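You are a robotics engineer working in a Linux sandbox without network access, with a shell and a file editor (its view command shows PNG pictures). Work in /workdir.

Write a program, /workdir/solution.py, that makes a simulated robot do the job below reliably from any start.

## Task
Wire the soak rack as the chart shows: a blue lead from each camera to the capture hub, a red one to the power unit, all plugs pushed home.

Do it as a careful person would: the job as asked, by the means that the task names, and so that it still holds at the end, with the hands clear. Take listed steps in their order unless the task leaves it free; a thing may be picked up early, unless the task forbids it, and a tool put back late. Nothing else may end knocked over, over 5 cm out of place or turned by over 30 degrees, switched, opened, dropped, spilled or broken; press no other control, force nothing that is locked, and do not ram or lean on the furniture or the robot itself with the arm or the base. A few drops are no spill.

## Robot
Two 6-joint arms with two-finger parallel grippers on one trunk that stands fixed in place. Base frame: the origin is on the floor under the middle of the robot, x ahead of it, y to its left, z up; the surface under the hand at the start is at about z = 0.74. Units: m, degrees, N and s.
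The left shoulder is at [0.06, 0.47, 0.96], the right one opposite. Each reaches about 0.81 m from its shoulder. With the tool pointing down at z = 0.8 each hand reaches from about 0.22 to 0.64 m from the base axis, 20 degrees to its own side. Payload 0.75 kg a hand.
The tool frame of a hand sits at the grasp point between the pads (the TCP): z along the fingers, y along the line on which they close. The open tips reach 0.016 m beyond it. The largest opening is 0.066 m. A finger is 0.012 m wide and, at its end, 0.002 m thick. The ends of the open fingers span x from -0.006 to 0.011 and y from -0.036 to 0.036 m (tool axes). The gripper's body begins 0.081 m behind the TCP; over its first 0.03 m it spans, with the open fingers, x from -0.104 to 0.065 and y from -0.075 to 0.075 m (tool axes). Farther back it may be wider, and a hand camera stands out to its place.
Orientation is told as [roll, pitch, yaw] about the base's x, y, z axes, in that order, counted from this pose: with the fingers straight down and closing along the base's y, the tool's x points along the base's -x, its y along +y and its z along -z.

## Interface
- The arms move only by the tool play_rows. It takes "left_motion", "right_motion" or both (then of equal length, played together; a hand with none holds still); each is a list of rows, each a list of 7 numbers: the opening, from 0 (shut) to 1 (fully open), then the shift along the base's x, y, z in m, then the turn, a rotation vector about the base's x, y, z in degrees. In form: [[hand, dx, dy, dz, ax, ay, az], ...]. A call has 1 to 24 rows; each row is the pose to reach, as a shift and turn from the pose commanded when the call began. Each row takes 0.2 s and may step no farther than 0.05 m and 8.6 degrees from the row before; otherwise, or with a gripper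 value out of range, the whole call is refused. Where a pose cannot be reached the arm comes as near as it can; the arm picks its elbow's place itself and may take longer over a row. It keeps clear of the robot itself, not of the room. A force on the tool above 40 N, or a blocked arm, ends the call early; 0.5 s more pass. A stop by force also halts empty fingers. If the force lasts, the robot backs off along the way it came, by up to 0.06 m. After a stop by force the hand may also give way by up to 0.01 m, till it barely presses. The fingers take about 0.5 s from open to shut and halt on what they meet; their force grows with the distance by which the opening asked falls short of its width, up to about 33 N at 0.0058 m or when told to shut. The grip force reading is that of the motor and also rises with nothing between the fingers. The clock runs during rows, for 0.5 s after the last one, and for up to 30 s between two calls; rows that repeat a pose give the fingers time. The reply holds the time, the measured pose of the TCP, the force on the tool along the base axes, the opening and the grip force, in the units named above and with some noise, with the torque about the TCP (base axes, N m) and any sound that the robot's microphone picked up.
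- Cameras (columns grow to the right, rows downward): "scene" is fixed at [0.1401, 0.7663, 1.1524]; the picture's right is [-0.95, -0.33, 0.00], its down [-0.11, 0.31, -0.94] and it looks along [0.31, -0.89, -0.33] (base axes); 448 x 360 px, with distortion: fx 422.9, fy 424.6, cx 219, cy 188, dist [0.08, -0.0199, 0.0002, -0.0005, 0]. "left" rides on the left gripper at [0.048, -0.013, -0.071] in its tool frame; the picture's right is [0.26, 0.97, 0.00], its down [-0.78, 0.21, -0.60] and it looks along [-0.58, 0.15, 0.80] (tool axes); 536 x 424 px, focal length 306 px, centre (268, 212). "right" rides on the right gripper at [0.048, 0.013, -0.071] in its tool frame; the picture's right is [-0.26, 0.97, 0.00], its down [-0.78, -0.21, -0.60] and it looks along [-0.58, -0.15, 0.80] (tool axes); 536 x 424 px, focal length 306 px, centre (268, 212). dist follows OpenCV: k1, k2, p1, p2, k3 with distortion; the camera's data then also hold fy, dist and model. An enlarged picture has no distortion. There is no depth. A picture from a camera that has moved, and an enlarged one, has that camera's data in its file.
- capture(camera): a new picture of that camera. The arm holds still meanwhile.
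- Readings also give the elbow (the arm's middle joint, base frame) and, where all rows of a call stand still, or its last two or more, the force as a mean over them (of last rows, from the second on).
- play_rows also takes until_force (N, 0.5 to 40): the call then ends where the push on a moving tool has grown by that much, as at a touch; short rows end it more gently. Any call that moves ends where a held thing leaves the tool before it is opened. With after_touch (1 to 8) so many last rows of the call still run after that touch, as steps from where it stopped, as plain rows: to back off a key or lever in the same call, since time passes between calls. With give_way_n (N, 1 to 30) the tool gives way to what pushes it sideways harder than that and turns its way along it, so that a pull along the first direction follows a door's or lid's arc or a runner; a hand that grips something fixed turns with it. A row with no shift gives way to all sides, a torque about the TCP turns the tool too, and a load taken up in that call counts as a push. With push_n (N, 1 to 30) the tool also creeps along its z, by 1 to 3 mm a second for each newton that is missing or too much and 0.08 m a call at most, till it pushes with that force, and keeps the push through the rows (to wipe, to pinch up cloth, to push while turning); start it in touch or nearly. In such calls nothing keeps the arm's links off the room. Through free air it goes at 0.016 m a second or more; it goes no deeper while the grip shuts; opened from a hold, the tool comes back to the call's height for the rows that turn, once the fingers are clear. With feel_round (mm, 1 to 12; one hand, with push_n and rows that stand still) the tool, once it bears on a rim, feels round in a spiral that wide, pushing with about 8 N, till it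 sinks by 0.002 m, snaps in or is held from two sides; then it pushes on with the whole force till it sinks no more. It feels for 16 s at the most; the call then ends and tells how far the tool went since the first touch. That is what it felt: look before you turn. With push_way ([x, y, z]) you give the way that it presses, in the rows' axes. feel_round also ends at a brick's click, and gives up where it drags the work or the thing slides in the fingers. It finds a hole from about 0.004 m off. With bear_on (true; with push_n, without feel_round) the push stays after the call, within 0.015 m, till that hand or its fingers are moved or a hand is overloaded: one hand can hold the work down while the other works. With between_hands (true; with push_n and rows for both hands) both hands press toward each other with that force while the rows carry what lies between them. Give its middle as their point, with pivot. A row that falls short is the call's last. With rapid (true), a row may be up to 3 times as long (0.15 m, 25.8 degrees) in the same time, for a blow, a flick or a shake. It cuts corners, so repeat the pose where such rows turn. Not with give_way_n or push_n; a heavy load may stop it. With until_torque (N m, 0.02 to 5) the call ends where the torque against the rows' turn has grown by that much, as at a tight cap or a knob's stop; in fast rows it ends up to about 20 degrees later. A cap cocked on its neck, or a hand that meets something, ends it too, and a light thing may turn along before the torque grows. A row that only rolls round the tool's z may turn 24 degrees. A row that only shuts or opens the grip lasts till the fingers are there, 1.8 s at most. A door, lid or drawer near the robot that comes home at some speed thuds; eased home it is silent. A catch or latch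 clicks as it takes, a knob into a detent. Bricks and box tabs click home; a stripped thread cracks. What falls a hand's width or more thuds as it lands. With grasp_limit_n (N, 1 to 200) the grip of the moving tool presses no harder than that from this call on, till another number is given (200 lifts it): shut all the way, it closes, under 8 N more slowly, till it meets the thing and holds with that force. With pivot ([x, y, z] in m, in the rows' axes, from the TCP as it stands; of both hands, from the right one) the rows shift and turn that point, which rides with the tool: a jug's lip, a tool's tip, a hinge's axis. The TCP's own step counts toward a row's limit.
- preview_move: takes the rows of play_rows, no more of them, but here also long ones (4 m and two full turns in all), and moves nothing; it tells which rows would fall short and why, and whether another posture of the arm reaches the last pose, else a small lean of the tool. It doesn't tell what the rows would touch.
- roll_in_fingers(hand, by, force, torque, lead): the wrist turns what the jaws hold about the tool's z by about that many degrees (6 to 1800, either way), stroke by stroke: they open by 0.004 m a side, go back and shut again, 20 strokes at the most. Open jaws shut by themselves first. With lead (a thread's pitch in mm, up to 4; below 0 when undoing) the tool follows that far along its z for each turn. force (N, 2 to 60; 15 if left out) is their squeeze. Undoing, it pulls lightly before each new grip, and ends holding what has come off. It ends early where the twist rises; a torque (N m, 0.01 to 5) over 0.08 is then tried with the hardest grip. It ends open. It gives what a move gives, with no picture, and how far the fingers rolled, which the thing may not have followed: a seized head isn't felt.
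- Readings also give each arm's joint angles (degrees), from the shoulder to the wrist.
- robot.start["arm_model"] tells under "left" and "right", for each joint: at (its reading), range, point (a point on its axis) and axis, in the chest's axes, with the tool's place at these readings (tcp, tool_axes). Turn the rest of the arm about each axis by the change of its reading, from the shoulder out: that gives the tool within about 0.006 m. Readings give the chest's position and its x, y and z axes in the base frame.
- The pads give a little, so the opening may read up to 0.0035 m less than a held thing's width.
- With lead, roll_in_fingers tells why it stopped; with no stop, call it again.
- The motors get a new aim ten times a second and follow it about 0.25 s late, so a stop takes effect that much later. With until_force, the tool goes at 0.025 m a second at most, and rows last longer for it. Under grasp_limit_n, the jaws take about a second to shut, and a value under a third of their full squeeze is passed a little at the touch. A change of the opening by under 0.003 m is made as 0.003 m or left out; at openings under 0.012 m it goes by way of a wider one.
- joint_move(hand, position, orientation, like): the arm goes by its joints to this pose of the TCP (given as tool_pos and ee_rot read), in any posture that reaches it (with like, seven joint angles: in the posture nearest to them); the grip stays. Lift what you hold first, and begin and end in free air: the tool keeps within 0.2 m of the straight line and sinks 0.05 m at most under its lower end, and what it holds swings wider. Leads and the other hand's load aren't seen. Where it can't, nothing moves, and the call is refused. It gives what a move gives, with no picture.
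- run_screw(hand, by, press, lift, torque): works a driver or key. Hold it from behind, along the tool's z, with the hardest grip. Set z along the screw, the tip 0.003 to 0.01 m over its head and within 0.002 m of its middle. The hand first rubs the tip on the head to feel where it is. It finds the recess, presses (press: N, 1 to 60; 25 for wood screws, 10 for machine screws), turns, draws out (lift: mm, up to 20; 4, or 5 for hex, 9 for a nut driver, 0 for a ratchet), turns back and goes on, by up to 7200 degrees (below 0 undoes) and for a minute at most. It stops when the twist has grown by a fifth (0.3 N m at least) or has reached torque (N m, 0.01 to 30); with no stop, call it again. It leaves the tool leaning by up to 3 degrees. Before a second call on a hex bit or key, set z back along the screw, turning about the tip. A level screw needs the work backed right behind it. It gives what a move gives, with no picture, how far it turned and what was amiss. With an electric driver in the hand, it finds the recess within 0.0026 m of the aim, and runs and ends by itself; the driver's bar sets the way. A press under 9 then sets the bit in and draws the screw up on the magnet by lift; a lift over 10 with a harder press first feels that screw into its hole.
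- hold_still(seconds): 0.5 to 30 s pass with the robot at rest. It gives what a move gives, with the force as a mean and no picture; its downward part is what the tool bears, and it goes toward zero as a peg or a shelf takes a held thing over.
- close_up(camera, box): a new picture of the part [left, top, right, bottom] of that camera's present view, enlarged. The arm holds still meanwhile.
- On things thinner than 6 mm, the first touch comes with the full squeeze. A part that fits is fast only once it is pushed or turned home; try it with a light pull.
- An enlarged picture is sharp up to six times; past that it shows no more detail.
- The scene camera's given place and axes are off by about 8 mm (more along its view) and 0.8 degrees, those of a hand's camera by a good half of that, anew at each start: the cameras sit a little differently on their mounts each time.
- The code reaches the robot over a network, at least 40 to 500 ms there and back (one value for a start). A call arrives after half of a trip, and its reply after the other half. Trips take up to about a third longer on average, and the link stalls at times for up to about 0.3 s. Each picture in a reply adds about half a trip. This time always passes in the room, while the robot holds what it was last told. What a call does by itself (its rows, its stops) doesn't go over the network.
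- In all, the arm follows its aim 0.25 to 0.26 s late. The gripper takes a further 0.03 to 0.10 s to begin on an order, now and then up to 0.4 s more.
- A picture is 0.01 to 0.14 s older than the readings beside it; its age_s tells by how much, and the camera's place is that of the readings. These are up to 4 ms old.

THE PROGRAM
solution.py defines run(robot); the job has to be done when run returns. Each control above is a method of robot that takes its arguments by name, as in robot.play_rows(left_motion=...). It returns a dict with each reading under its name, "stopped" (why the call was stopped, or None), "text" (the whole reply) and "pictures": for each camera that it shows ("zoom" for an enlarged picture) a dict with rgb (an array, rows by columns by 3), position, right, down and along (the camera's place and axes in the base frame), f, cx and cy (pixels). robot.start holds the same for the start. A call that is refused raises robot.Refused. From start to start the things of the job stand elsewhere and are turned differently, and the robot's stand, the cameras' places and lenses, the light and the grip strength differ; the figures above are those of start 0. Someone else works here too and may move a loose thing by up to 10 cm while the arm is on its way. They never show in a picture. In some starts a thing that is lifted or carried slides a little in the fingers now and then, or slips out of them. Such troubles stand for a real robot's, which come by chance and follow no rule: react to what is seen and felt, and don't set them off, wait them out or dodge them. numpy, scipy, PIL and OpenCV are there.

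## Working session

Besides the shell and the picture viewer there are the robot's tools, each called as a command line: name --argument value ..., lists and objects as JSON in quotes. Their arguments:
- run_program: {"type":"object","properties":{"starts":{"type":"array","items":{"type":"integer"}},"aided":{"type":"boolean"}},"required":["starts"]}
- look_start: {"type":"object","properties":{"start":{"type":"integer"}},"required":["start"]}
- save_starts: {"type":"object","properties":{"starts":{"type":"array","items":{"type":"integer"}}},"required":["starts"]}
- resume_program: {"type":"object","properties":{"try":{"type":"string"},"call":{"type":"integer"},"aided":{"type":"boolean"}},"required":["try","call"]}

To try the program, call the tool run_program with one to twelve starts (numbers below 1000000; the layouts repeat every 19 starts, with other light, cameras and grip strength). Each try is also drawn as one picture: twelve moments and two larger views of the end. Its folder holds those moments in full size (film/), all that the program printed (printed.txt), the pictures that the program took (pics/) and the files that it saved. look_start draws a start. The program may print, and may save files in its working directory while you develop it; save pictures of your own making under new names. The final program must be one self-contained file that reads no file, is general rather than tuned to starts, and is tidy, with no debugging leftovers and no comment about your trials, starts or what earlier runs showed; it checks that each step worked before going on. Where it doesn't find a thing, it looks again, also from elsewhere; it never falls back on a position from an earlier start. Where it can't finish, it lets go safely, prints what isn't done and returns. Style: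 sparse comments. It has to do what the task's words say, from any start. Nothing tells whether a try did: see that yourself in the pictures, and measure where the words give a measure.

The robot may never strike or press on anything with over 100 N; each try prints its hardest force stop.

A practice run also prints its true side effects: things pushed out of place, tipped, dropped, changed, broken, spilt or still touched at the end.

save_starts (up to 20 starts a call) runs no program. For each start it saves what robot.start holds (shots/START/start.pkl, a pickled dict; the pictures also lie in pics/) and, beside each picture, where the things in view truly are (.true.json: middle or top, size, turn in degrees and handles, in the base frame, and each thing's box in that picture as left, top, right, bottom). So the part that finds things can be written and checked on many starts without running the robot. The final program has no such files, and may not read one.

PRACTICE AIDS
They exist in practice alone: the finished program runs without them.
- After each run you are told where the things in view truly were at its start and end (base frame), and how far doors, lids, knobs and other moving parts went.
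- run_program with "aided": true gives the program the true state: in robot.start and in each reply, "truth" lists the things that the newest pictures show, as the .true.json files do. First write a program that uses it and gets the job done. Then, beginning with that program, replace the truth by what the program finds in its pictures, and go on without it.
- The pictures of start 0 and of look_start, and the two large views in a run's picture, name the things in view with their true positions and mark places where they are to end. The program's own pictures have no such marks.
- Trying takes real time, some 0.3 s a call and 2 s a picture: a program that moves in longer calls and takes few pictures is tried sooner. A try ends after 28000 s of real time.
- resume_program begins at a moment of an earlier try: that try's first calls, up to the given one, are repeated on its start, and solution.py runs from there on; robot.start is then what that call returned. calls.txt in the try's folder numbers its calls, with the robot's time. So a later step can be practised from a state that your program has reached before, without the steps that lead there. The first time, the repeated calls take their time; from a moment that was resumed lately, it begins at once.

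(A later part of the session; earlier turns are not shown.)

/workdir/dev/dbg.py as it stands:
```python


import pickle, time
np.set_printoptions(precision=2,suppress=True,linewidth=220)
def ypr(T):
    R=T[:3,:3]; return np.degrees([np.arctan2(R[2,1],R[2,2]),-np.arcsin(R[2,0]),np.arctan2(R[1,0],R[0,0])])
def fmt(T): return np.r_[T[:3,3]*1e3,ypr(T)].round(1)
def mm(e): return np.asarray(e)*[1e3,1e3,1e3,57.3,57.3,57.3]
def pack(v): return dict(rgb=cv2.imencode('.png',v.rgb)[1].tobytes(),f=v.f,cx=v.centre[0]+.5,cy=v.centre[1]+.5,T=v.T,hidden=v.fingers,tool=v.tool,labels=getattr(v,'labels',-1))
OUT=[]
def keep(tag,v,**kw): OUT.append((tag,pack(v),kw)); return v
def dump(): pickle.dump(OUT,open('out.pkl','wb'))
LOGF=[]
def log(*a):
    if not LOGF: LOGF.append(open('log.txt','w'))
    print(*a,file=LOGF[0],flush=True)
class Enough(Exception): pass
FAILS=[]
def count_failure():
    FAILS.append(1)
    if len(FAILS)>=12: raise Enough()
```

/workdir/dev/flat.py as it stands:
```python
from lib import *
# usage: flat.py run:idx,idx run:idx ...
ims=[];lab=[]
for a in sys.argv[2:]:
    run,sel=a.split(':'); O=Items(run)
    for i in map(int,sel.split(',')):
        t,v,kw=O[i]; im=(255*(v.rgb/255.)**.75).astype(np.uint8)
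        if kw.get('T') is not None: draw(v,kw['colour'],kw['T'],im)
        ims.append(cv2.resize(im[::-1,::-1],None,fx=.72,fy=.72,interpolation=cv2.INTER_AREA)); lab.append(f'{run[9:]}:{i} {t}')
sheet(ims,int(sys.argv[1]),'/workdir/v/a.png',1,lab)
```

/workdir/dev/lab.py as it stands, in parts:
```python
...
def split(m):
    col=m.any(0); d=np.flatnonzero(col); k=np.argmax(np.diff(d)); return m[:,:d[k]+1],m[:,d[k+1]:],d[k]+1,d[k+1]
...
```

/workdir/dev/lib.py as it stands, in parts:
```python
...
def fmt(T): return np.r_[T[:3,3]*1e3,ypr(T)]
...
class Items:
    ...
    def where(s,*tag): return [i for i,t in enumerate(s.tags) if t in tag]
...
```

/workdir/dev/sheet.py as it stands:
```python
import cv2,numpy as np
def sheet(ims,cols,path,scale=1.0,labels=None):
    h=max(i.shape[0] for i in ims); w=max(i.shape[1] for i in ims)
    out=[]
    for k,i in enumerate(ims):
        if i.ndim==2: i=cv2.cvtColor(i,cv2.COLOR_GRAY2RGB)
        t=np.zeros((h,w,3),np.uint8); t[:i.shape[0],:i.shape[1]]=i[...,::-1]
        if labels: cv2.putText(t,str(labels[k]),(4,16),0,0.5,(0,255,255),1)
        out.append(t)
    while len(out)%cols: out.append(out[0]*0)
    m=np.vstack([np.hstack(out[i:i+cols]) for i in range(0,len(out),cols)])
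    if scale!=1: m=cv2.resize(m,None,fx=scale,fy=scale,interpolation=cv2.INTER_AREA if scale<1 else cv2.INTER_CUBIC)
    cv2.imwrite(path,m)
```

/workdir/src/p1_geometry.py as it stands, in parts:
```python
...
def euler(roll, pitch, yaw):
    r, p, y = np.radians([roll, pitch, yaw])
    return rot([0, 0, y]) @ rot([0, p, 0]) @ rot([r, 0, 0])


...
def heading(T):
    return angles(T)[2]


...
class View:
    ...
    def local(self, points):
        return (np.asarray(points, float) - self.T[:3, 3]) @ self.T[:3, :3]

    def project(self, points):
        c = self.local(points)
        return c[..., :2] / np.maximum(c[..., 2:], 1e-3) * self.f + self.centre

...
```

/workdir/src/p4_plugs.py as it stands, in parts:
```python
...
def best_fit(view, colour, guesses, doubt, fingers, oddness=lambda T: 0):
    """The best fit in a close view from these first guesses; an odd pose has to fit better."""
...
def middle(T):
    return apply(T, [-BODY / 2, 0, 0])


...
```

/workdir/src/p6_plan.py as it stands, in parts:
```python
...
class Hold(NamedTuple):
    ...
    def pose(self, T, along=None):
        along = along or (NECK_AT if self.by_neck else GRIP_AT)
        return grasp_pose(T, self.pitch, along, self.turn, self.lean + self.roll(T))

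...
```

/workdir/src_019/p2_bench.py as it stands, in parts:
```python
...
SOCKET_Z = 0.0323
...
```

```bash
cd /workdir/dev; python3 - <<'E'
from lib import *
sel=[]
for run in ['021_start20','024_start30','028_start39']:
    O=Items(run); H=O.where('home')
    for i in H[16:]:
        t,v,kw=O[i]
        if abs(kw['T'][1,3]+0.018)<0.01: sel.append((run,i)); print(run,i,fmt(kw['T']))
import os
os.system('python3 flat.py 4 '+' '.join(f'{r}:{i}' for r,i in sel))
E
cd ../runs;  for r in 021_start20 024_start30 028_start39; do grep -E "^  home" $r/log.txt | awk '$NF<0.85'; done
```

```text
021_start20 195 [ -0.7 -17.   32.3   1.1   0.   -3.9]
021_start20 208 [  0.5 -18.1  32.2   0.3   0.3  -0. ]
021_start20 216 [  0.5 -18.2  32.2   0.6   0.2  -0. ]
021_start20 233 [  0.4 -18.3  32.2   0.5   0.3  -0. ]
024_start30 200 [ -1.6 -16.5  32.3   1.9   0.1  -2.5]
024_start30 253 [  0.7 -18.2  32.3   0.9   0.5   0.2]
024_start30 261 [  0.6 -18.2  32.3   1.3   0.2   0.2]
028_start39 196 [ -0.7 -16.6  32.3   1.5  -0.   -1.9]
028_start39 209 [  0.6 -18.2  32.2   0.6   0.4   0.1]
028_start39 217 [  0.5 -18.3  32.2   1.    0.3   0. ]
028_start39 234 [  0.4 -18.3  32.2   1.1   0.3   0. ]
  home [-0.7  1.  -0.   1.1  0.  -3.9] 0.25
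  home [-1.6  1.5 -0.   1.9  0.1 -2.5] 0.14
  home [-0.7  1.4  0.   1.5 -0.  -1.9] 0.13
```

View /workdir/v/a.png

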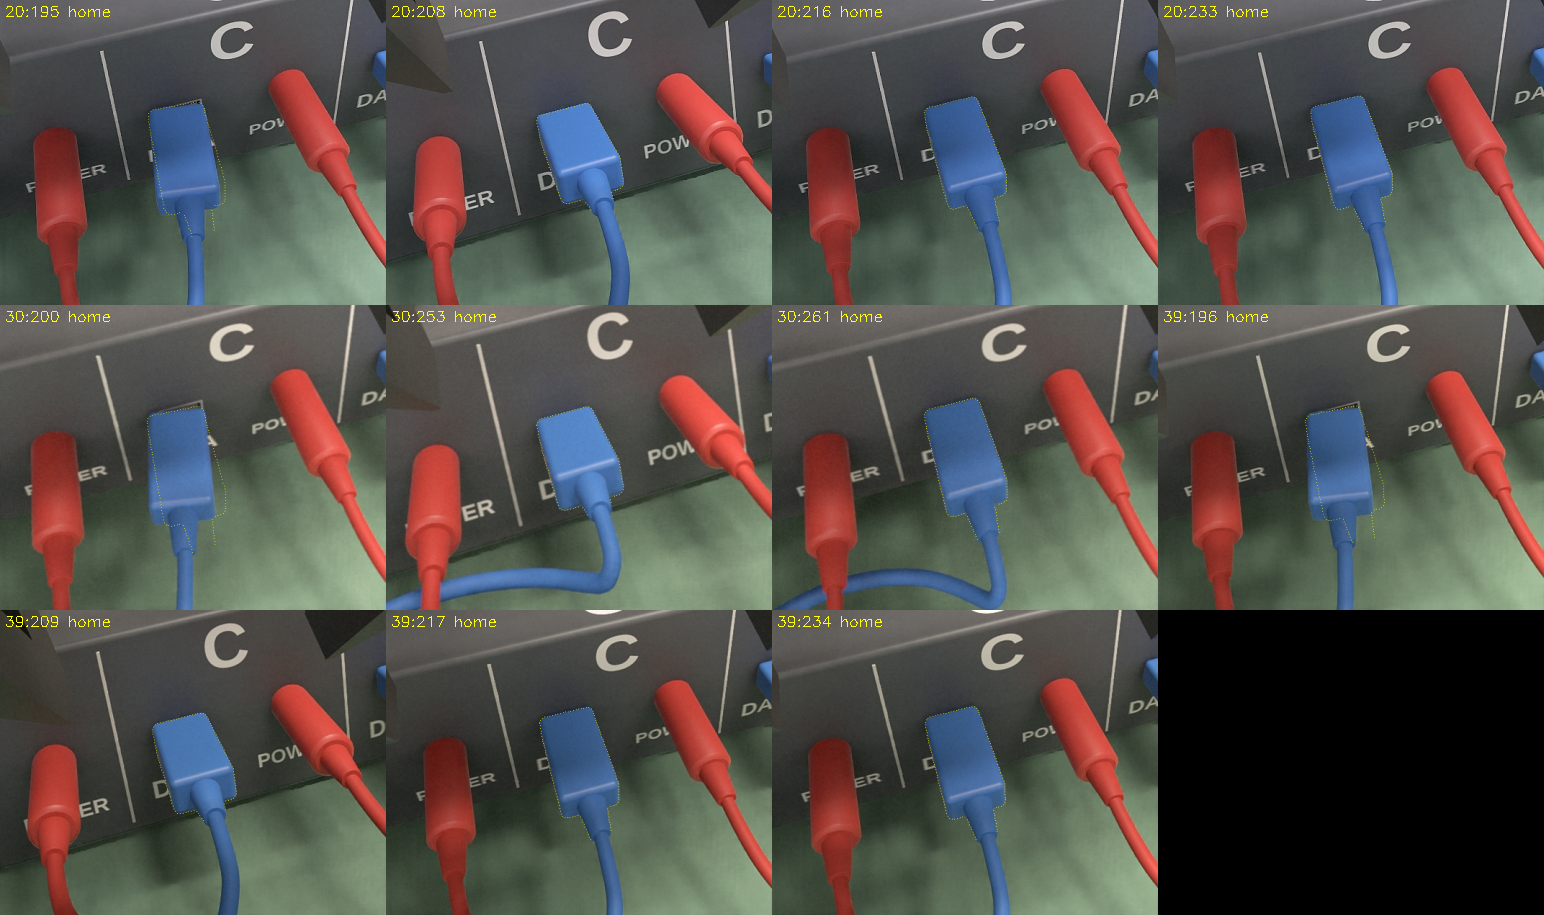

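```bash
cd /workdir/dev; cat > t45.py <<'E'
from lib import *
run=sys.argv[1]; first=int(sys.argv[2]); ys=[float(a) for a in sys.argv[3:]]
O=Items(run)
L=[l for l in open(f'/workdir/runs/{run}/log.txt') if l.startswith('==')]
marks={int(l.split('pic')[1]):l[:40] for l in L}
for i in range(first,len(O)):
    if i in marks: print('     ',marks[i])
    t,v,kw=O[i]; out=[]
    for y in ys:
        S=pose(None,[0,y,SOCKET_Z]); px=v.project(middle(S))
        if not((px>10)&(px<v.size-10)).all() or v.local(middle(S))[2]<0.03: continue
        G=[S@pose(euler(0,0,a),[-abs(a)*1e-4,0,0]) for a in (0,6,-6,12,-12)]
        T,s=best_fit(v,'blue',G,[0.002,0.001,0.0003,0.03,0.01,0.1],v.fingers)
        if s>0.75: out.append((y,round(T[0,3]*1e3,1),round(heading(T),1),round(s,2)))
    if out: print(i,t,[tuple(map(float,o)) for o in out])
E
python3 t45.py 028_start39 105 0.257 -0.018 | head -70; python3 t45.py 028_start41 85 0.189 -0.088 | head -50
```

```text
      == red plug for power unit port 1 [-169.
      == blue plug for hub port 2 [-168.9  161
114 home [(0.257, -0.0, -0.0, 0.98)]
      == blue plug for camera C [-162.5  113.7
      == blue plug for camera C [-187.3   80.9
118 over [(0.257, 0.2, 1.6, 0.98)]
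122 home [(-0.018, 1.0, -0.1, 0.96)]
      == red plug for power unit port 3 [-163.
      == red plug for camera B [-171.5 -109.3 
133 home [(-0.018, 0.8, 0.1, 0.99)]
      == blue plug for hub port 1 [-167.4  254
134 over [(0.257, 0.1, 1.1, 1.0)]
138 home [(0.257, 0.1, 0.2, 0.98)]
      == blue plug for camera B [-165.9  205.5
139 over [(0.257, 0.1, 0.9, 1.0)]
141 survey [(0.257, 0.7, -0.4, 0.9)]
143 survey [(0.257, 0.2, -0.5, 1.0)]
144 survey [(0.257, 0.1, 1.6, 1.0)]
145 survey [(-0.018, 0.9, -0.5, 0.93)]
146 survey [(-0.018, 0.5, 0.8, 1.0)]
151 survey [(-0.018, 0.8, -0.1, 0.96)]
      == red plug for power unit port 4 [-163.
      == red plug for camera C [-170.9 -225.  
163 over [(-0.018, -1.5, -8.3, 0.99)]
167 home [(-0.018, -1.4, -10.1, 0.96)]
      == blue plug for camera A [-167.9  300.8
168 over [(0.257, -0.3, 3.1, 0.82)]
      == blue plug for hub port 3 [-168.9  347
178 home [(0.257, -0.4, 3.9, 0.99)]
      == red plug for camera D [ -24.4 -354.3 
      == red plug for power unit port 2 [ -13.
195 home [(-0.018, -1.4, -10.3, 0.96)]
196 home [(-0.018, -1.1, -10.4, 0.98)]
197 home [(-0.018, -1.1, -10.5, 0.91)]
202 home [(0.257, -0.3, 3.9, 0.97)]
203 home [(0.257, -0.3, 3.8, 0.98)]
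204 home [(0.257, -0.4, 3.9, 0.97)]
      == blue plug for camera C [  1.  -18.3  
205 over [(-0.018, -1.3, -10.2, 0.98)]
206 close [(-0.018, -1.3, -10.5, 0.97)]
207 hover [(-0.018, -1.3, -10.4, 0.94)]
209 home [(-0.018, 0.6, 0.1, 0.97)]
216 home [(-0.018, 0.4, -0.4, 0.96)]
217 home [(-0.018, 0.5, 0.0, 0.98)]
218 home [(-0.018, 0.8, 0.1, 0.99)]
223 home [(0.257, -0.3, 3.9, 0.98)]
224 home [(0.257, -0.3, 3.9, 0.98)]
225 home [(0.257, -0.4, 3.9, 1.0)]
226 home [(0.257, -0.5, 4.0, 0.97)]
227 home [(0.257, -0.4, 3.9, 0.98)]
228 home [(0.257, -0.3, 3.9, 0.98)]
233 home [(-0.018, 0.8, 0.1, 0.99)]
234 home [(-0.018, 0.4, 0.0, 0.99)]
235 home [(-0.018, 0.4, -0.3, 0.98)]
247 survey [(-0.018, 0.7, -0.5, 0.96)]
249 survey [(0.257, 0.2, 3.4, 0.94)]
251 survey [(0.257, -0.2, 3.3, 0.96)]
252 survey [(0.257, -0.3, 5.4, 1.0)]
253 survey [(-0.018, 0.8, -0.5, 0.93)]
254 survey [(-0.018, 0.5, 0.1, 0.99)]
86 home [(0.189, 0.5, -0.1, 1.0)]
      == blue plug for camera D [-170.    34.6
91 home [(-0.088, 0.5, -0.0, 1.0)]
      == red plug for camera A [-169.2   -1.1 
92 over [(0.189, 0.5, 0.6, 0.98)]
      == red plug for power unit port 1 [-163.
97 over [(-0.088, 0.8, -0.5, 0.9)]
      == blue plug for hub port 2 [-168.3  171
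102 over [(0.189, 0.4, 0.7, 1.0)]
      == blue plug for camera C [-167.7  127.3
107 over [(0.189, 0.4, 0.2, 1.0)]
112 survey [(0.189, 0.5, 0.7, 1.0)]
113 survey [(0.189, 0.5, 0.5, 1.0)]
114 survey [(0.189, 0.2, 0.8, 1.0)]
118 survey [(-0.088, 0.7, 0.6, 1.0)]
119 survey [(-0.088, 0.7, -0.8, 0.92)]
120 survey [(-0.088, 0.3, -0.4, 1.0)]
121 over [(0.189, 0.4, 0.6, 1.0)]
      == blue plug for camera C [-171.   15.  
125 over [(-0.088, 0.1, -7.2, 0.94)]
      == red plug for power unit port 3 [-175.
      == red plug for camera B [ -83.1 -231.5 
      == blue plug for hub port 1 [-168.5  290
140 over [(0.189, -0.6, 8.4, 1.0)]
      == blue plug for camera B [-167.2  243.4
145 over [(0.189, -0.5, 8.8, 0.97)]
      == blue plug for camera B [-172.3   95.9
148 over [(0.189, 0.1, 7.7, 1.0)]
      == red plug for power unit port 4 [-168.
      == red plug for camera C [-168.8 -188.9 
162 home [(-0.088, -0.4, -6.3, 0.97)]
      == blue plug for camera A [-19.  348.7  
      == blue plug for hub port 3 [-23.7 396.3
172 home [(0.189, -0.6, 7.6, 0.98)]
      == red plug for camera D [-169.7 -333.  
173 over [(-0.088, -0.5, -6.6, 0.97)]
177 home [(-0.088, -0.7, -6.5, 0.93)]
      == red plug for power unit port 2 [-156.
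187 home [(-0.088, -0.7, -6.6, 0.98)]
188 home [(-0.088, -0.7, -6.6, 0.98)]
189 home [(-0.088, -0.7, -6.3, 0.99)]
195 home [(0.189, -0.9, 7.3, 0.99)]
196 home [(0.189, -0.9, 7.5, 0.96)]
203 survey [(0.189, -0.2, 7.4, 1.0)]
204 survey [(0.189, -0.1, 7.4, 1.0)]
205 survey [(0.189, -0.6, 7.9, 1.0)]
209 survey [(-0.088, -0.1, -3.6, 0.92)]
210 survey [(-0.088, -0.1, -6.1, 1.0)]
211 survey [(-0.088, -0.5, -6.4, 1.0)]
```

```bash
cd /workdir && cp -r src src_028 && wc -l src/*.py && cat mk.sh && cat dev/dbg.py && cat src/p7_job.py
```

```text
  126 src/p1_geometry.py
  187 src/p2_bench.py
  152 src/p3_model.py
  295 src/p4_plugs.py
  202 src/p5_arm.py
  343 src/p6_plan.py
  493 src/p7_job.py
 1798 total
#!/bin/sh
cd /workdir; cat src/p*.py "$@" > solution.py; python3 -c "import ast;ast.parse(open('solution.py').read())"


import pickle, time
np.set_printoptions(precision=2,suppress=True,linewidth=220)
def ypr(T):
    R=T[:3,:3]; return np.degrees([np.arctan2(R[2,1],R[2,2]),-np.arcsin(R[2,0]),np.arctan2(R[1,0],R[0,0])])
def fmt(T): return np.r_[T[:3,3]*1e3,ypr(T)].round(1)
def mm(e): return np.asarray(e)*[1e3,1e3,1e3,57.3,57.3,57.3]
def pack(v): return dict(rgb=cv2.imencode('.png',v.rgb)[1].tobytes(),f=v.f,cx=v.centre[0]+.5,cy=v.centre[1]+.5,T=v.T,hidden=v.fingers,tool=v.tool,labels=getattr(v,'labels',-1))
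OUT=[]
def keep(tag,v,**kw): OUT.append((tag,pack(v),kw)); return v
def dump(): pickle.dump(OUT,open('out.pkl','wb'))
LOGF=[]
def log(*a):
    if not LOGF: LOGF.append(open('log.txt','w'))
    print(*a,file=LOGF[0],flush=True)
class Enough(Exception): pass
FAILS=[]
def count_failure():
    FAILS.append(1)
    if len(FAILS)>=12: raise Enough()
# The job

SEARCH_PLACES = ((0.38, 0.15, 0.93), (0.43, 0.20, 0.89), (0.40, 0.12, 0.89), (0.43, 0.28, 0.90),
                 (0.32, 0.22, 0.93), (0.42, 0.08, 0.93), (0.30, 0.10, 0.93))
CALIBRATION_POSES = (((-0.13, 0.12, 0.13), -15, -35, 0), ((-0.10, 0.15, 0.10), -20, 0, 20),
                     ((-0.11, 0.20, 0.12), -10, -10, -25), ((-0.10, 0.22, 0.10), -5, 35, 0))
SURVEY_PLACES = ((-0.09, 0.36), (-0.20, 0.42), (-0.22, 0.30), (-0.22, 0.17), (-0.22, 0.04), (-0.09, 0.13))
CARRY_Z, HIGH_Z = 0.065, 0.14
TAUT = 0.28
# Aims at a socket, in mm outward and up: a pushing hand drifts toward the robot's middle.
AIMS = ((0.7, 0.3), (0.7, 0.3), (1.8, 0.3), (0.7, 1.5), (-0.5, 0.3), (0.7, -0.9), (2.0, 1.5), (-1.6, 0.3))


class Job:
    def __init__(self, robot):
        self.arms = [Arm(robot, side) for side in ("left", "right")]
        self.busy = None
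        self.plugs = []
        self.carried = None
        self.views = []
        self.mirages = []  # places where cables only look like a plug

    def park(self, arm):
        arm.grip = 1.0
        place = apply(arm.model.base(), [0.32, 0.42 * arm.sign, 0.98])
        arm.go(shifted(arm.T, z=max(0, 0.11 - arm.T[2, 3])), tool(place))

    def call_on(self, arm):
        if self.busy not in (None, arm):
            self.park(self.busy)
        self.busy = arm

    def nearest(self, T):
        return min(self.arms, key=lambda arm: arm.model.stretch(tool(middle(T))))

    # Looking

    def calibrate(self, arm):
        self.call_on(arm)
        for x, y, z in SEARCH_PLACES:
            arm.go(tool([x, y * arm.sign, z]))
            picture = arm.robot.capture(camera=arm.side)["pictures"][arm.side]
            if arm.model.find_bench(picture, arm.q):
                break
        else:
            raise Failed("the rack was not found")
        arm.look()
        for place, pitch, yaw, roll in CALIBRATION_POSES:
            goal = tool(np.multiply(place, [1, arm.sign, 1]), pitch, yaw * arm.sign, roll * arm.sign)
            if arm.ease(goal) > 2:
                arm.go(goal)
                arm.look()
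        if len(arm.model.sightings) < 3:
            raise Failed("the labels on the rack were not made out")

    def read_wiring(self):
        """The hub's and the power unit's port for each camera."""
        columns = {}
        for (pitch, y), arm in itertools.product(((-32, 0.10), (-40, 0.16)), self.arms[::-1]):
            for yaw in (15, 3, 27):
                goal = tool([-0.13, y * arm.sign, 0.22], pitch, -yaw * arm.sign)
                if arm.ease(goal) > 2:
                    self.call_on(arm)
                    arm.go(goal)
                    for column, reading in read_chart(arm.look()).items():
                        columns[column] = max(reading, columns.get(column, reading))
                if len(columns) == 3 and min(columns.values())[0] > 0.86:
                    log('chart', columns)  #D
                    return {colour: dict(zip(columns["camera"][1], map(int, columns[colour][1])))
                            for colour in SIZES}
        raise Failed("the chart could not be read")

    def overlook(self, arm, point, distance, yaw=0):
        """A picture of a point from as steeply above as the arm can manage."""
        for turn, pitch in itertools.product((np.clip(yaw, -40, 40), -25 * arm.sign), range(6, -45, -6)):
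            goal = tool(point, pitch, turn) @ pose(None, [0, 0, -distance])
            if arm.ease(goal) > 5:
                self.call_on(arm)
                arm.grip = 1.0
                arm.go(shifted(arm.T, z=max(0, min(0.09, goal[2, 3]) - arm.T[2, 3])), goal)
                self.views = self.views[-30:] + [arm.look()]
                return self.views[-1]
        return None

    def survey(self, aside=0.0):
        views = []
        for arm in sorted(self.arms, key=lambda arm: arm is not self.busy):
            for x, y in SURVEY_PLACES:
                views.append(self.overlook(arm, [x + aside / 2, (y + aside) * arm.sign, 0], 0.19))
                if views[-1]: keep('survey', views[-1])  #D
        return [view for view in views if view]

    def finds(self, views, colour):
        hulls = [plug.hull() for plug in self.plugs if plug.in_socket]
        return distinct([(T, share) for view in views for T, share in find_plugs(view, colour, hulls)
                         if share > 0.88 or all(norm(middle(T) - place) > 0.015 for place in self.mirages)])

    def find_leads(self):
        views = []
        for aside in (0.0, 0.04, -0.04, 0.02, -0.02):
            views += self.survey(aside)
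            found = {colour: self.finds(views, colour) for colour in SIZES}
            log('found', {c: np.array([f[1] for f in found[c]]) for c in found})  #D
            if any(len(finds) > 8 and finds[8][1] > 0.85 for finds in found.values()):
                views = []  # a plug has been moved between two pictures
            elif all(len(finds) >= 8 and finds[7][1] > 0.7 for finds in found.values()):
                break
        if min(map(len, found.values())) < 8:
            raise Failed("not all the plugs were found")
        return {colour: pair_up([Plug(colour, T) for T, _ in finds[:8]])
                for colour, finds in found.items()}

    def track(self, views, reach=0.045):
        """Follows the loose plugs as far as reach in the views; returns the poses found for them."""
        found = {}
        for colour in SIZES:
            loose = [plug for plug in self.plugs if plug.colour == colour and not plug.in_socket]
            finds = self.finds(views, colour)
            if not loose or not finds:
                continue
            ways = np.array([[norm(middle(T) - middle(plug.T)) for T, _ in finds] for plug in loose])
            allowed = ways < np.where(ways.min(0) < 0.008, 0.008, reach)
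            costs = np.sqrt(ways + 0.002) + [0.6 * (1 - share) for _, share in finds]
            for i, j in zip(*linear_sum_assignment(np.where(allowed, costs, 0.9))):
                if allowed[i, j]:
                    found[loose[i]], share = finds[j]
                    if ways[i, j] > 0.015: log('  moved', loose[i].name, fmt(loose[i].T), fmt(finds[j][0]), round(finds[j][1], 2))  #D
                    if share > 0.85 or ways[i, j] > 0.015:
                        loose[i].T = found[loose[i]]
        return found

    def look_closely(self, arm, plug):
        """Finds a loose plug near where it was; returns a close view of it, if it is there."""
        lookers = sorted(self.arms, key=lambda other: other is not arm)
        yaw = np.clip(heading(plug.T), -40, 40) * (1, -1, 0)[plug.misses % 3]
        if not any(self.overlook(looker, middle(plug.T), 0.10, yaw) for looker in lookers):
            return None
        keep('over', self.views[-1])  #D
        seen = self.track(self.views[-1:]).get(plug)
        close = self.busy.zoom(middle(plug.T), 2.5)
        guesses = [plug.T] if seen is None or seen is plug.T else [seen, plug.T]
        T, share = max((refit(close, plug.colour, T) for T in (*guesses, turned_round(guesses[0]))),
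                       key=lambda fit: fit[1])
        others = [other for other in self.plugs if other is not plug]
        leaning, fit = seek_leaning(close, plug.colour, others) if share < 0.7 else (T, share)
        if share < 0.7: log('  leaning', fmt(leaning), round(fit, 2), round(share, 2))  #D
        if fit > 0.75 and norm(middle(leaning) - middle(plug.T)) < 0.03:
            T, share = leaning, fit
        keep('close', close, colour=plug.colour, T=T); log('  close', fmt(T), round(share, 2), seen is not None)  #D
        taken = any(norm(middle(other.T) - middle(T)) < min(0.009, norm(middle(plug.T) - middle(T)))
                    for other in others)
        if share > (0.7 if seen is None and not plug.in_socket else 0.55) and not taken:
            plug.T, plug.misses = T, 0
            return close
        plug.misses += 1
        if share < 0.45 and fit < 0.55:
            self.mirages.append(middle(plug.T))
        if plug.in_socket:
            plug.T = lying(plug.colour, -0.035, plug.T[1, 3], 0)
        return None

    def inspect(self, arm, plug):
        """Finds a loose plug afresh, wherever it has got to; returns a close view of it."""
        close = self.look_closely(arm, plug)
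        for aside in (0.0, 0.04):
            views = [] if close else self.survey(aside)
            for _ in range(4):
                if not close and plug in self.track(views, 0.4):
                    close = self.look_closely(arm, plug)
        if not close:
            self.mirages = []
            raise Failed("it was not found")
        return close

    def is_home(self, arm, plug):
        """Looks whether a plug sits right home in its socket."""
        view = arm.zoom(middle(plug.socket), 2.5)
        T, share = best_fit(view, plug.colour, [shifted(plug.socket, x=x) for x in (0, -0.004, -0.008)],
                            [0.004, 0.001, 0.0003, 0.03, 0.01, 0.05], view.fingers)
        keep('home', view, colour=plug.colour, T=T); log('  home', fmt(inverse(plug.socket) @ T), round(share, 2))  #D
        if share > 0.45:
            plug.T = T
        return share > 0.45 and T[0, 3] > -0.0012

    # Handling

    def check_grip(self, arm, plug, by_neck=False):
        width, slack = (0.0065, 0.0035) if by_neck else (SIZES[plug.colour][0], 0.0015)
        if abs(arm.reading("opening") + 0.0013 - width) > slack:
            raise Failed(f"the fingers closed to {1000 * arm.reading('opening'):.0f} mm")

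    def pick(self, plug, hold, close):
        """Takes a plug and draws it back from under any cable; returns its pose in the hand."""
        arm = hold.arm
        along, opening, room = choose_grip(close, plug, hold.by_neck)
        log('  grip', round(along * 1e3), round(opening * 1e3), round(room * 1e3, 1))  #D
        self.call_on(arm)
        plug.fumbles += 1
        grasp = hold.pose(plug.T, along)
        arm.grip = opening / FULL_OPENING
        arm.go(shifted(grasp, z=0.08), shifted(grasp, z=0.028))
        arm.look()
        view = arm.zoom(middle(plug.T))
        T, share = refit(view, plug.colour, plug.T)
        keep('hover', view, colour=plug.colour, T=T); log('  hover', fmt(inverse(plug.T) @ T), round(share, 2))  #D
        if share < 0.5 and (in_sight(view, plug) or not hold.by_neck):
            raise Failed("it is no longer where it was")
        T = plug.T = plug.T if share < 0.5 else T
        if abs(plug.roll) > ON_EDGE + 10 and not hold.by_neck:
            raise Failed("it stands on its edge")
        grasp = hold.pose(T, along)
        if room < 0 and not hold.by_neck:  # a fingertip has to stay above a cable
            grasp = shifted(grasp, z=np.clip(0.006 - apply(grasp, FINGERTIP)[2], 0, 0.0025))
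        arm.go(shifted(grasp, z=0.014), pace=0.008)
        arm.settle(shifted(grasp, z=0.014), 0.0015, 2)
        arm.go(grasp, pace=0.005)
        arm.settle(grasp, 0.001, 2)
        log('  at', mm(twist(grasp, arm.T)), hold.roll(T))  #D
        if arm.T[2, 3] > grasp[2, 3] + 0.0035:
            raise Failed("the fingers came down on something")
        held = hold.held(plug)
        held[:3, 3] = (inverse(arm.T) @ T)[:3, 3] * [1, 0, 1]
        self.carried = plug, held
        arm.set_opening(0)
        arm.slacken()
        log('  closed', arm.reading('opening'))  #D
        self.check_grip(arm, plug, hold.by_neck)
        for draw in (0.03, 0.015, 0) if room < 0.008 or T[0, 3] > -0.05 else (0,):
            back = -draw * T[:3, 0] * [1, 1, 0]
            path = [moved(grasp, back + [0, 0, z]) for z in (0 if plug.in_socket else 0.004, 0.028)]
            if min(map(arm.ease, path)) > 0:
                break
        arm.go(*path, pace=0.012)
        plug.fumbles = 0
        if hold.by_neck: keep('neck', arm.look(), colour=plug.colour, T=arm.T @ held)  #D
        return held

    def carry(self, arm, plug, held, goal, height):
        """Crosses to a pose as high up as is asked and as the cable allows, to keep it off the others."""
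        start, path = arm.T, []
        for share in np.linspace(0, 1, 5):
            T = moved(start, share * twist(goal, start))
            rear = apply(T @ held, [-BODY, 0, 0])
            level = height
            if plug.mate.seated:
                chord = norm((rear - apply(plug.mate.socket, [-BODY, 0, 0]))[:2])
                level = min(height, max(CARRY_Z, SOCKET_Z + np.sqrt(max(0, TAUT ** 2 - chord ** 2))))
            rises = np.linspace(max(0, level - rear[2]), 0, 5)
            path.append(shifted(T, z=next((z for z in rises if arm.ease(shifted(T, z=z)) > 0), 0)))
        arm.go(*path, goal, pace=0.02)

    def measure(self, arm, plug, held):
        """Finds how a plug sits in the fingers."""
        self.check_grip(arm, plug)
        hand = arm.look().tool
        view = arm.zoom(middle(hand @ held))
        guesses = [varied(hand @ held, x, z, 0, pitch) for x, z, pitch in
                   itertools.product((0, -0.005, 0.005), (0, -0.003, 0.003), (0, 12, -12, 24, -24))]
        T, share = best_fit(view, plug.colour, guesses, [0.003, 0.001, 0.003, 0.02, 0.15, 0.015],
                            view.fingers[:1])
        keep('held', view, colour=plug.colour, T=T); log('  held', fmt(inverse(hand @ held) @ T), round(share, 2), 'labels', arm.view.labels, 'play', np.degrees(arm.model.play), 'tip in plug', apply(inverse(T) @ hand, FINGERTIP) * 1e3)  #D
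        if share < 0.55:
            raise Failed("it could not be made out in the fingers")
        self.carried = plug, inverse(hand) @ T
        return self.carried[1]

    def line_up(self, arm, plug, held):
        """Brings a plug in front of its socket; returns its pose in the hand and the tool's seat."""
        seat = best_seat(arm, plug, held)[1]
        for _ in range(4):
            arm.go(shifted(seat, x=-METAL - 0.022), pace=0.012)
            arm.lean([1, 0, 0])
            arm.go(shifted(seat, x=-METAL - 0.016), pace=0.004, steady=True)
            held = self.measure(arm, plug, held)
            ease, seat = best_seat(arm, plug, held)
            if ease < 1 or apply(seat, FINGERTIP)[0] > -0.007:
                raise Failed("it sits badly in the fingers")
            error = twist(seat, arm.T)
            log('  lined', mm(error), round(ease))  #D
            if norm(error[1:3]) < 0.004 and norm(error[3:]) < 0.06:
                break
        return held, seat

    def insert(self, arm, plug, held):
        above = shifted(best_seat(arm, plug, held)[1], z=CARRY_Z - SOCKET_Z)
        self.carry(arm, plug, held, shifted(above, x=-0.05), HIGH_Z if plug.mate.seated else 0.085)
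        arm.go(shifted(above, x=-0.036), pace=0.02)
        for outward, up in AIMS:
            self.check_grip(arm, plug)
            held, seat = self.line_up(arm, plug, held)
            if self.push_home(arm, held, shifted(seat, -METAL, arm.sign * outward / 1000, up / 1000)):
                return
        raise Failed("it did not go into its socket")

    def push_home(self, arm, held, mouth):
        def tip():
            return apply(arm.T @ held, [METAL, 0, 0]) - apply(mouth @ held, [METAL, 0, 0])

        def push(force, lean):
            """The harder the push, the less is spent on friction, which counts toward the force limit."""
            goal = moved(mouth, tip() + [0.0025, 0, 0])
            arm.way = way * lean
            arm.press(goal, force, apply(goal @ held, [METAL, 0, 0]))
            log('    push', force, tip() * 1e3, mm(twist(goal, arm.T))[3:], arm.reading('ft_force'), arm.snapped)  #D
            return norm(arm.reading("ft_force"))

        for depth in (-0.011, -0.007, -0.004, -0.0015, 0.001, 0.003):
            arm.go(shifted(mouth, x=depth), pace=0.003, steady=True)
            log('    step', tip() * 1e3, arm.reading('ft_force'))  #D
        arm.snapped, way = False, arm.way
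        with contextlib.suppress(Failed):  # at the robot's force limit the plug is home or on the rim
            for force, lean in ((3, 1), (6.5, 1), (10, 0.7), (14, 0.4), (17, 0.2), (20, 0), (23, 0)):
                felt = push(force, lean)
                if arm.snapped or felt > 36 or force >= 10 and tip()[0] < 0.004 or tip()[0] > METAL + 0.004:
                    break
            if arm.snapped and felt < 26:  # the catch takes a little before the end
                push(10, 0.4)
        depth = tip()[0]
        arm.trim = np.zeros(6)
        arm.slacken()
        log('    slack', tip() * 1e3)  #D
        return depth > METAL - (0.003 if arm.snapped else 0.0005)

    def let_go(self, arm, plug):
        arm.set_opening(max(arm.reading("opening"), SIZES[plug.colour][0]) + 0.008)
        self.carried = None
        start = arm.T
        arm.go(start @ pose(None, [0, 0, -0.025]), pace=0.008)
        arm.grip = 0.7
        arm.go(start @ pose(None, [0, 0, -0.06]), pace=0.015)

    def put_down(self, arm, plug, held, T, height=CARRY_Z):
        goal = resting_pose(arm, plug, held, T)
        if goal is None:
            raise Failed("it cannot be laid there")
        self.carry(arm, plug, held, shifted(goal, z=0.015), height)
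        arm.go(goal, pace=0.005)
        arm.settle(goal, 0.0015, 2)
        plug.T = T
        self.let_go(arm, plug)

    def advance(self, plug):
        """Plugs a plug in, or else lays it where it can be taken better."""
        hold = plan_direct(self.arms, plug, plug.T)
        close = self.inspect(hold.arm if hold else self.nearest(plug.T), plug)
        cramped = not plug.in_socket and needs_neck(close, plug)
        hold = not cramped and plan_direct(self.arms, plug, plug.T)
        log('  plan', hold and (hold.arm.side, hold.pitch))  #D
        if hold and (plug.in_socket or not hold.fouls(plug.T, self.plugs)):
            self.insert(hold.arm, plug, self.pick(plug, hold, close))
            self.let_go(hold.arm, plug)
            plug.T = plug.socket
            hold.arm.look()
            plug.seated = self.is_home(hold.arm, plug)
            if not plug.seated:
                raise Failed("it is not right home")
            return
        hold, T = plan_relay(self.arms, plug, self.plugs, clutter_map(self.views, plug), cramped)
        self.overlook(hold.arm, middle(T), 0.15)
        hold, T = plan_relay(self.arms, plug, self.plugs, clutter_map(self.views, plug), cramped)
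        log('  relay', hold.arm.side, *hold[1:], fmt(T))  #D
        self.put_down(hold.arm, plug, self.pick(plug, hold, close), T, HIGH_Z if plug.mate.seated else CARRY_Z)

    def shift(self, plug, T):
        """Moves a loose plug to another pose on the table."""
        arms = sorted(self.arms, key=lambda arm: arm is not self.busy)
        hold = plan_shift(arms, plug, T)
        close = self.inspect(hold.arm if hold else self.nearest(plug.T), plug)
        if norm(middle(plug.T) - middle(T)) > 0.012 or abs(heading(plug.T)) > 20:
            hold = plan_shift(arms, plug, T, needs_neck(close, plug))
            if not hold:
                raise Failed("it lies out of reach")
            log('  hold', hold.arm.side, *hold[1:])  #D
            self.put_down(hold.arm, plug, self.pick(plug, hold, close), T, 0.035)

    def tidy(self, leads):
        """Draws the loose leads back side by side, so that no finished cable will lie on a plug."""
        done = []
        while True:
            lead, moves = plan_tidying(leads, done)
            if not lead:
                self.track(self.survey(), 0.4)
                lead, moves = plan_tidying(leads, done)
            if not lead:
                return
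            done.append(lead)
            for plug, T in moves:
                log('== tidy', plug.name, fmt(plug.T), fmt(T), 't', self.busy.reply['time'], 'pic', len(OUT))  #D
                self.attempt(self.shift, plug, T)
            view = self.overlook(self.busy, [ROW_X + 0.02, lane_of(lead), 0], 0.15)
            if view: keep('after', view)  #D
            self.track([view] if view else [])

    def lay_aside(self, arm, plug, held):
        """Lays a held plug on a free place."""
        x, _, z = middle(arm.T @ held)
        back = shifted(arm.T, x=min(0, -0.075 - x))
        arm.go(back, shifted(back, z=max(0, CARRY_Z - z)), pace=0.012)
        plug.T = arm.T @ held
        places = free_places(self.arms, plug, clutter_map(self.views + [arm.look()], plug))
        below = lying(plug.colour, *middle(plug.T)[:2], heading(plug.T))
        for T in itertools.chain(itertools.islice(places, 40), [below]):
            if resting_pose(arm, plug, held, T) is not None:
                return self.put_down(arm, plug, held, T)
        arm.go(grounded(plug, held, arm.T), pace=0.008)
        plug.T = below
        self.let_go(arm, plug)

    def recover(self):
        """Lays down whatever is held and lifts the hand clear."""
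        arm = self.busy
        for _ in range(3):
            try:
                if self.carried:
                    plug, held = self.carried
                    T = arm.T @ held
                    if T[2, 3] > 0.014 and arm.reading("opening") > 0.002:
                        self.lay_aside(arm, plug, held)
                    else:
                        plug.T = lying(plug.colour, *middle(T)[:2], heading(T))
                        self.let_go(arm, plug)
                arm.go(shifted(arm.T, x=-0.005, z=max(0, 0.09 - arm.T[2, 3])), pace=0.015)
                return
            except Failed as trouble:
                print("While letting go:", trouble)
        self.carried = None
        arm.set_opening(0.03)

    def attempt(self, step, plug, *more):
        try:
            step(plug, *more)
        except Failed as trouble:
            print(f"Trouble with the {plug.name}: {trouble}")
            log('  FAILED', trouble)  #D
            self.recover()
            count_failure()  #D

    def wire(self, plug):
        for _ in range(6):
            if not plug.seated:
                log('==', plug.name, fmt(plug.T), 't', self.busy.reply['time'], 'pic', len(OUT))  #D
                self.attempt(self.advance, plug)
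            if any(arm.popped for arm in self.arms):
                self.review()

    def review(self):
        """Looks at every plug that has been pushed home."""
        for arm in self.arms:
            arm.popped = False
        for plug in sorted(self.plugs, key=lambda plug: plug.socket[1, 3] * self.busy.sign, reverse=True):
            arm = self.nearest(plug.socket)
            if plug.seated and self.overlook(arm, middle(plug.socket), 0.08):
                plug.seated = self.is_home(arm, plug)

    def do(self):
        for arm in self.arms:
            self.park(arm)
        for arm in self.arms:
            self.calibrate(arm)
        wiring = self.read_wiring()
        leads = self.find_leads()
        both = leads["blue"] + leads["red"]
        self.plugs = [plug for lead in both for plug in lead]
        keep('mark', self.views[-1])  #D
        self.tidy(both)
        keep('mark', self.views[-1])  #D
        for colour in SIZES:
            assign(leads[colour], colour, wiring[colour])
        self.plugs = work_order(both, self.busy.model.base()[1, 3])
        for p in self.plugs: log(p.name, fmt(p.T), round(p.socket[1, 3], 3))  #D
        for _ in range(3):
            for plug in self.plugs:
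                self.wire(plug)
            self.review()
            if all(plug.seated for plug in self.plugs):
                break


def run(robot):
    job = Job(robot)
    try:
        job.do()
    except (Failed, robot.Refused) as trouble:
        print("Stopping:", trouble)
        job.recover()
    except Enough: print('enough')  #D
    finally: dump()  #D
    if job.views: keep('mark', job.views[-1]); job.survey()  #D
    dump()  #D
    for arm in job.arms:
        job.park(arm)
    left = [plug.name for plug in job.plugs if not plug.seated] if job.plugs else ["all the wiring"]
    print("Not done: " + ", ".join(left) if left else "All the plugs are home.")
```

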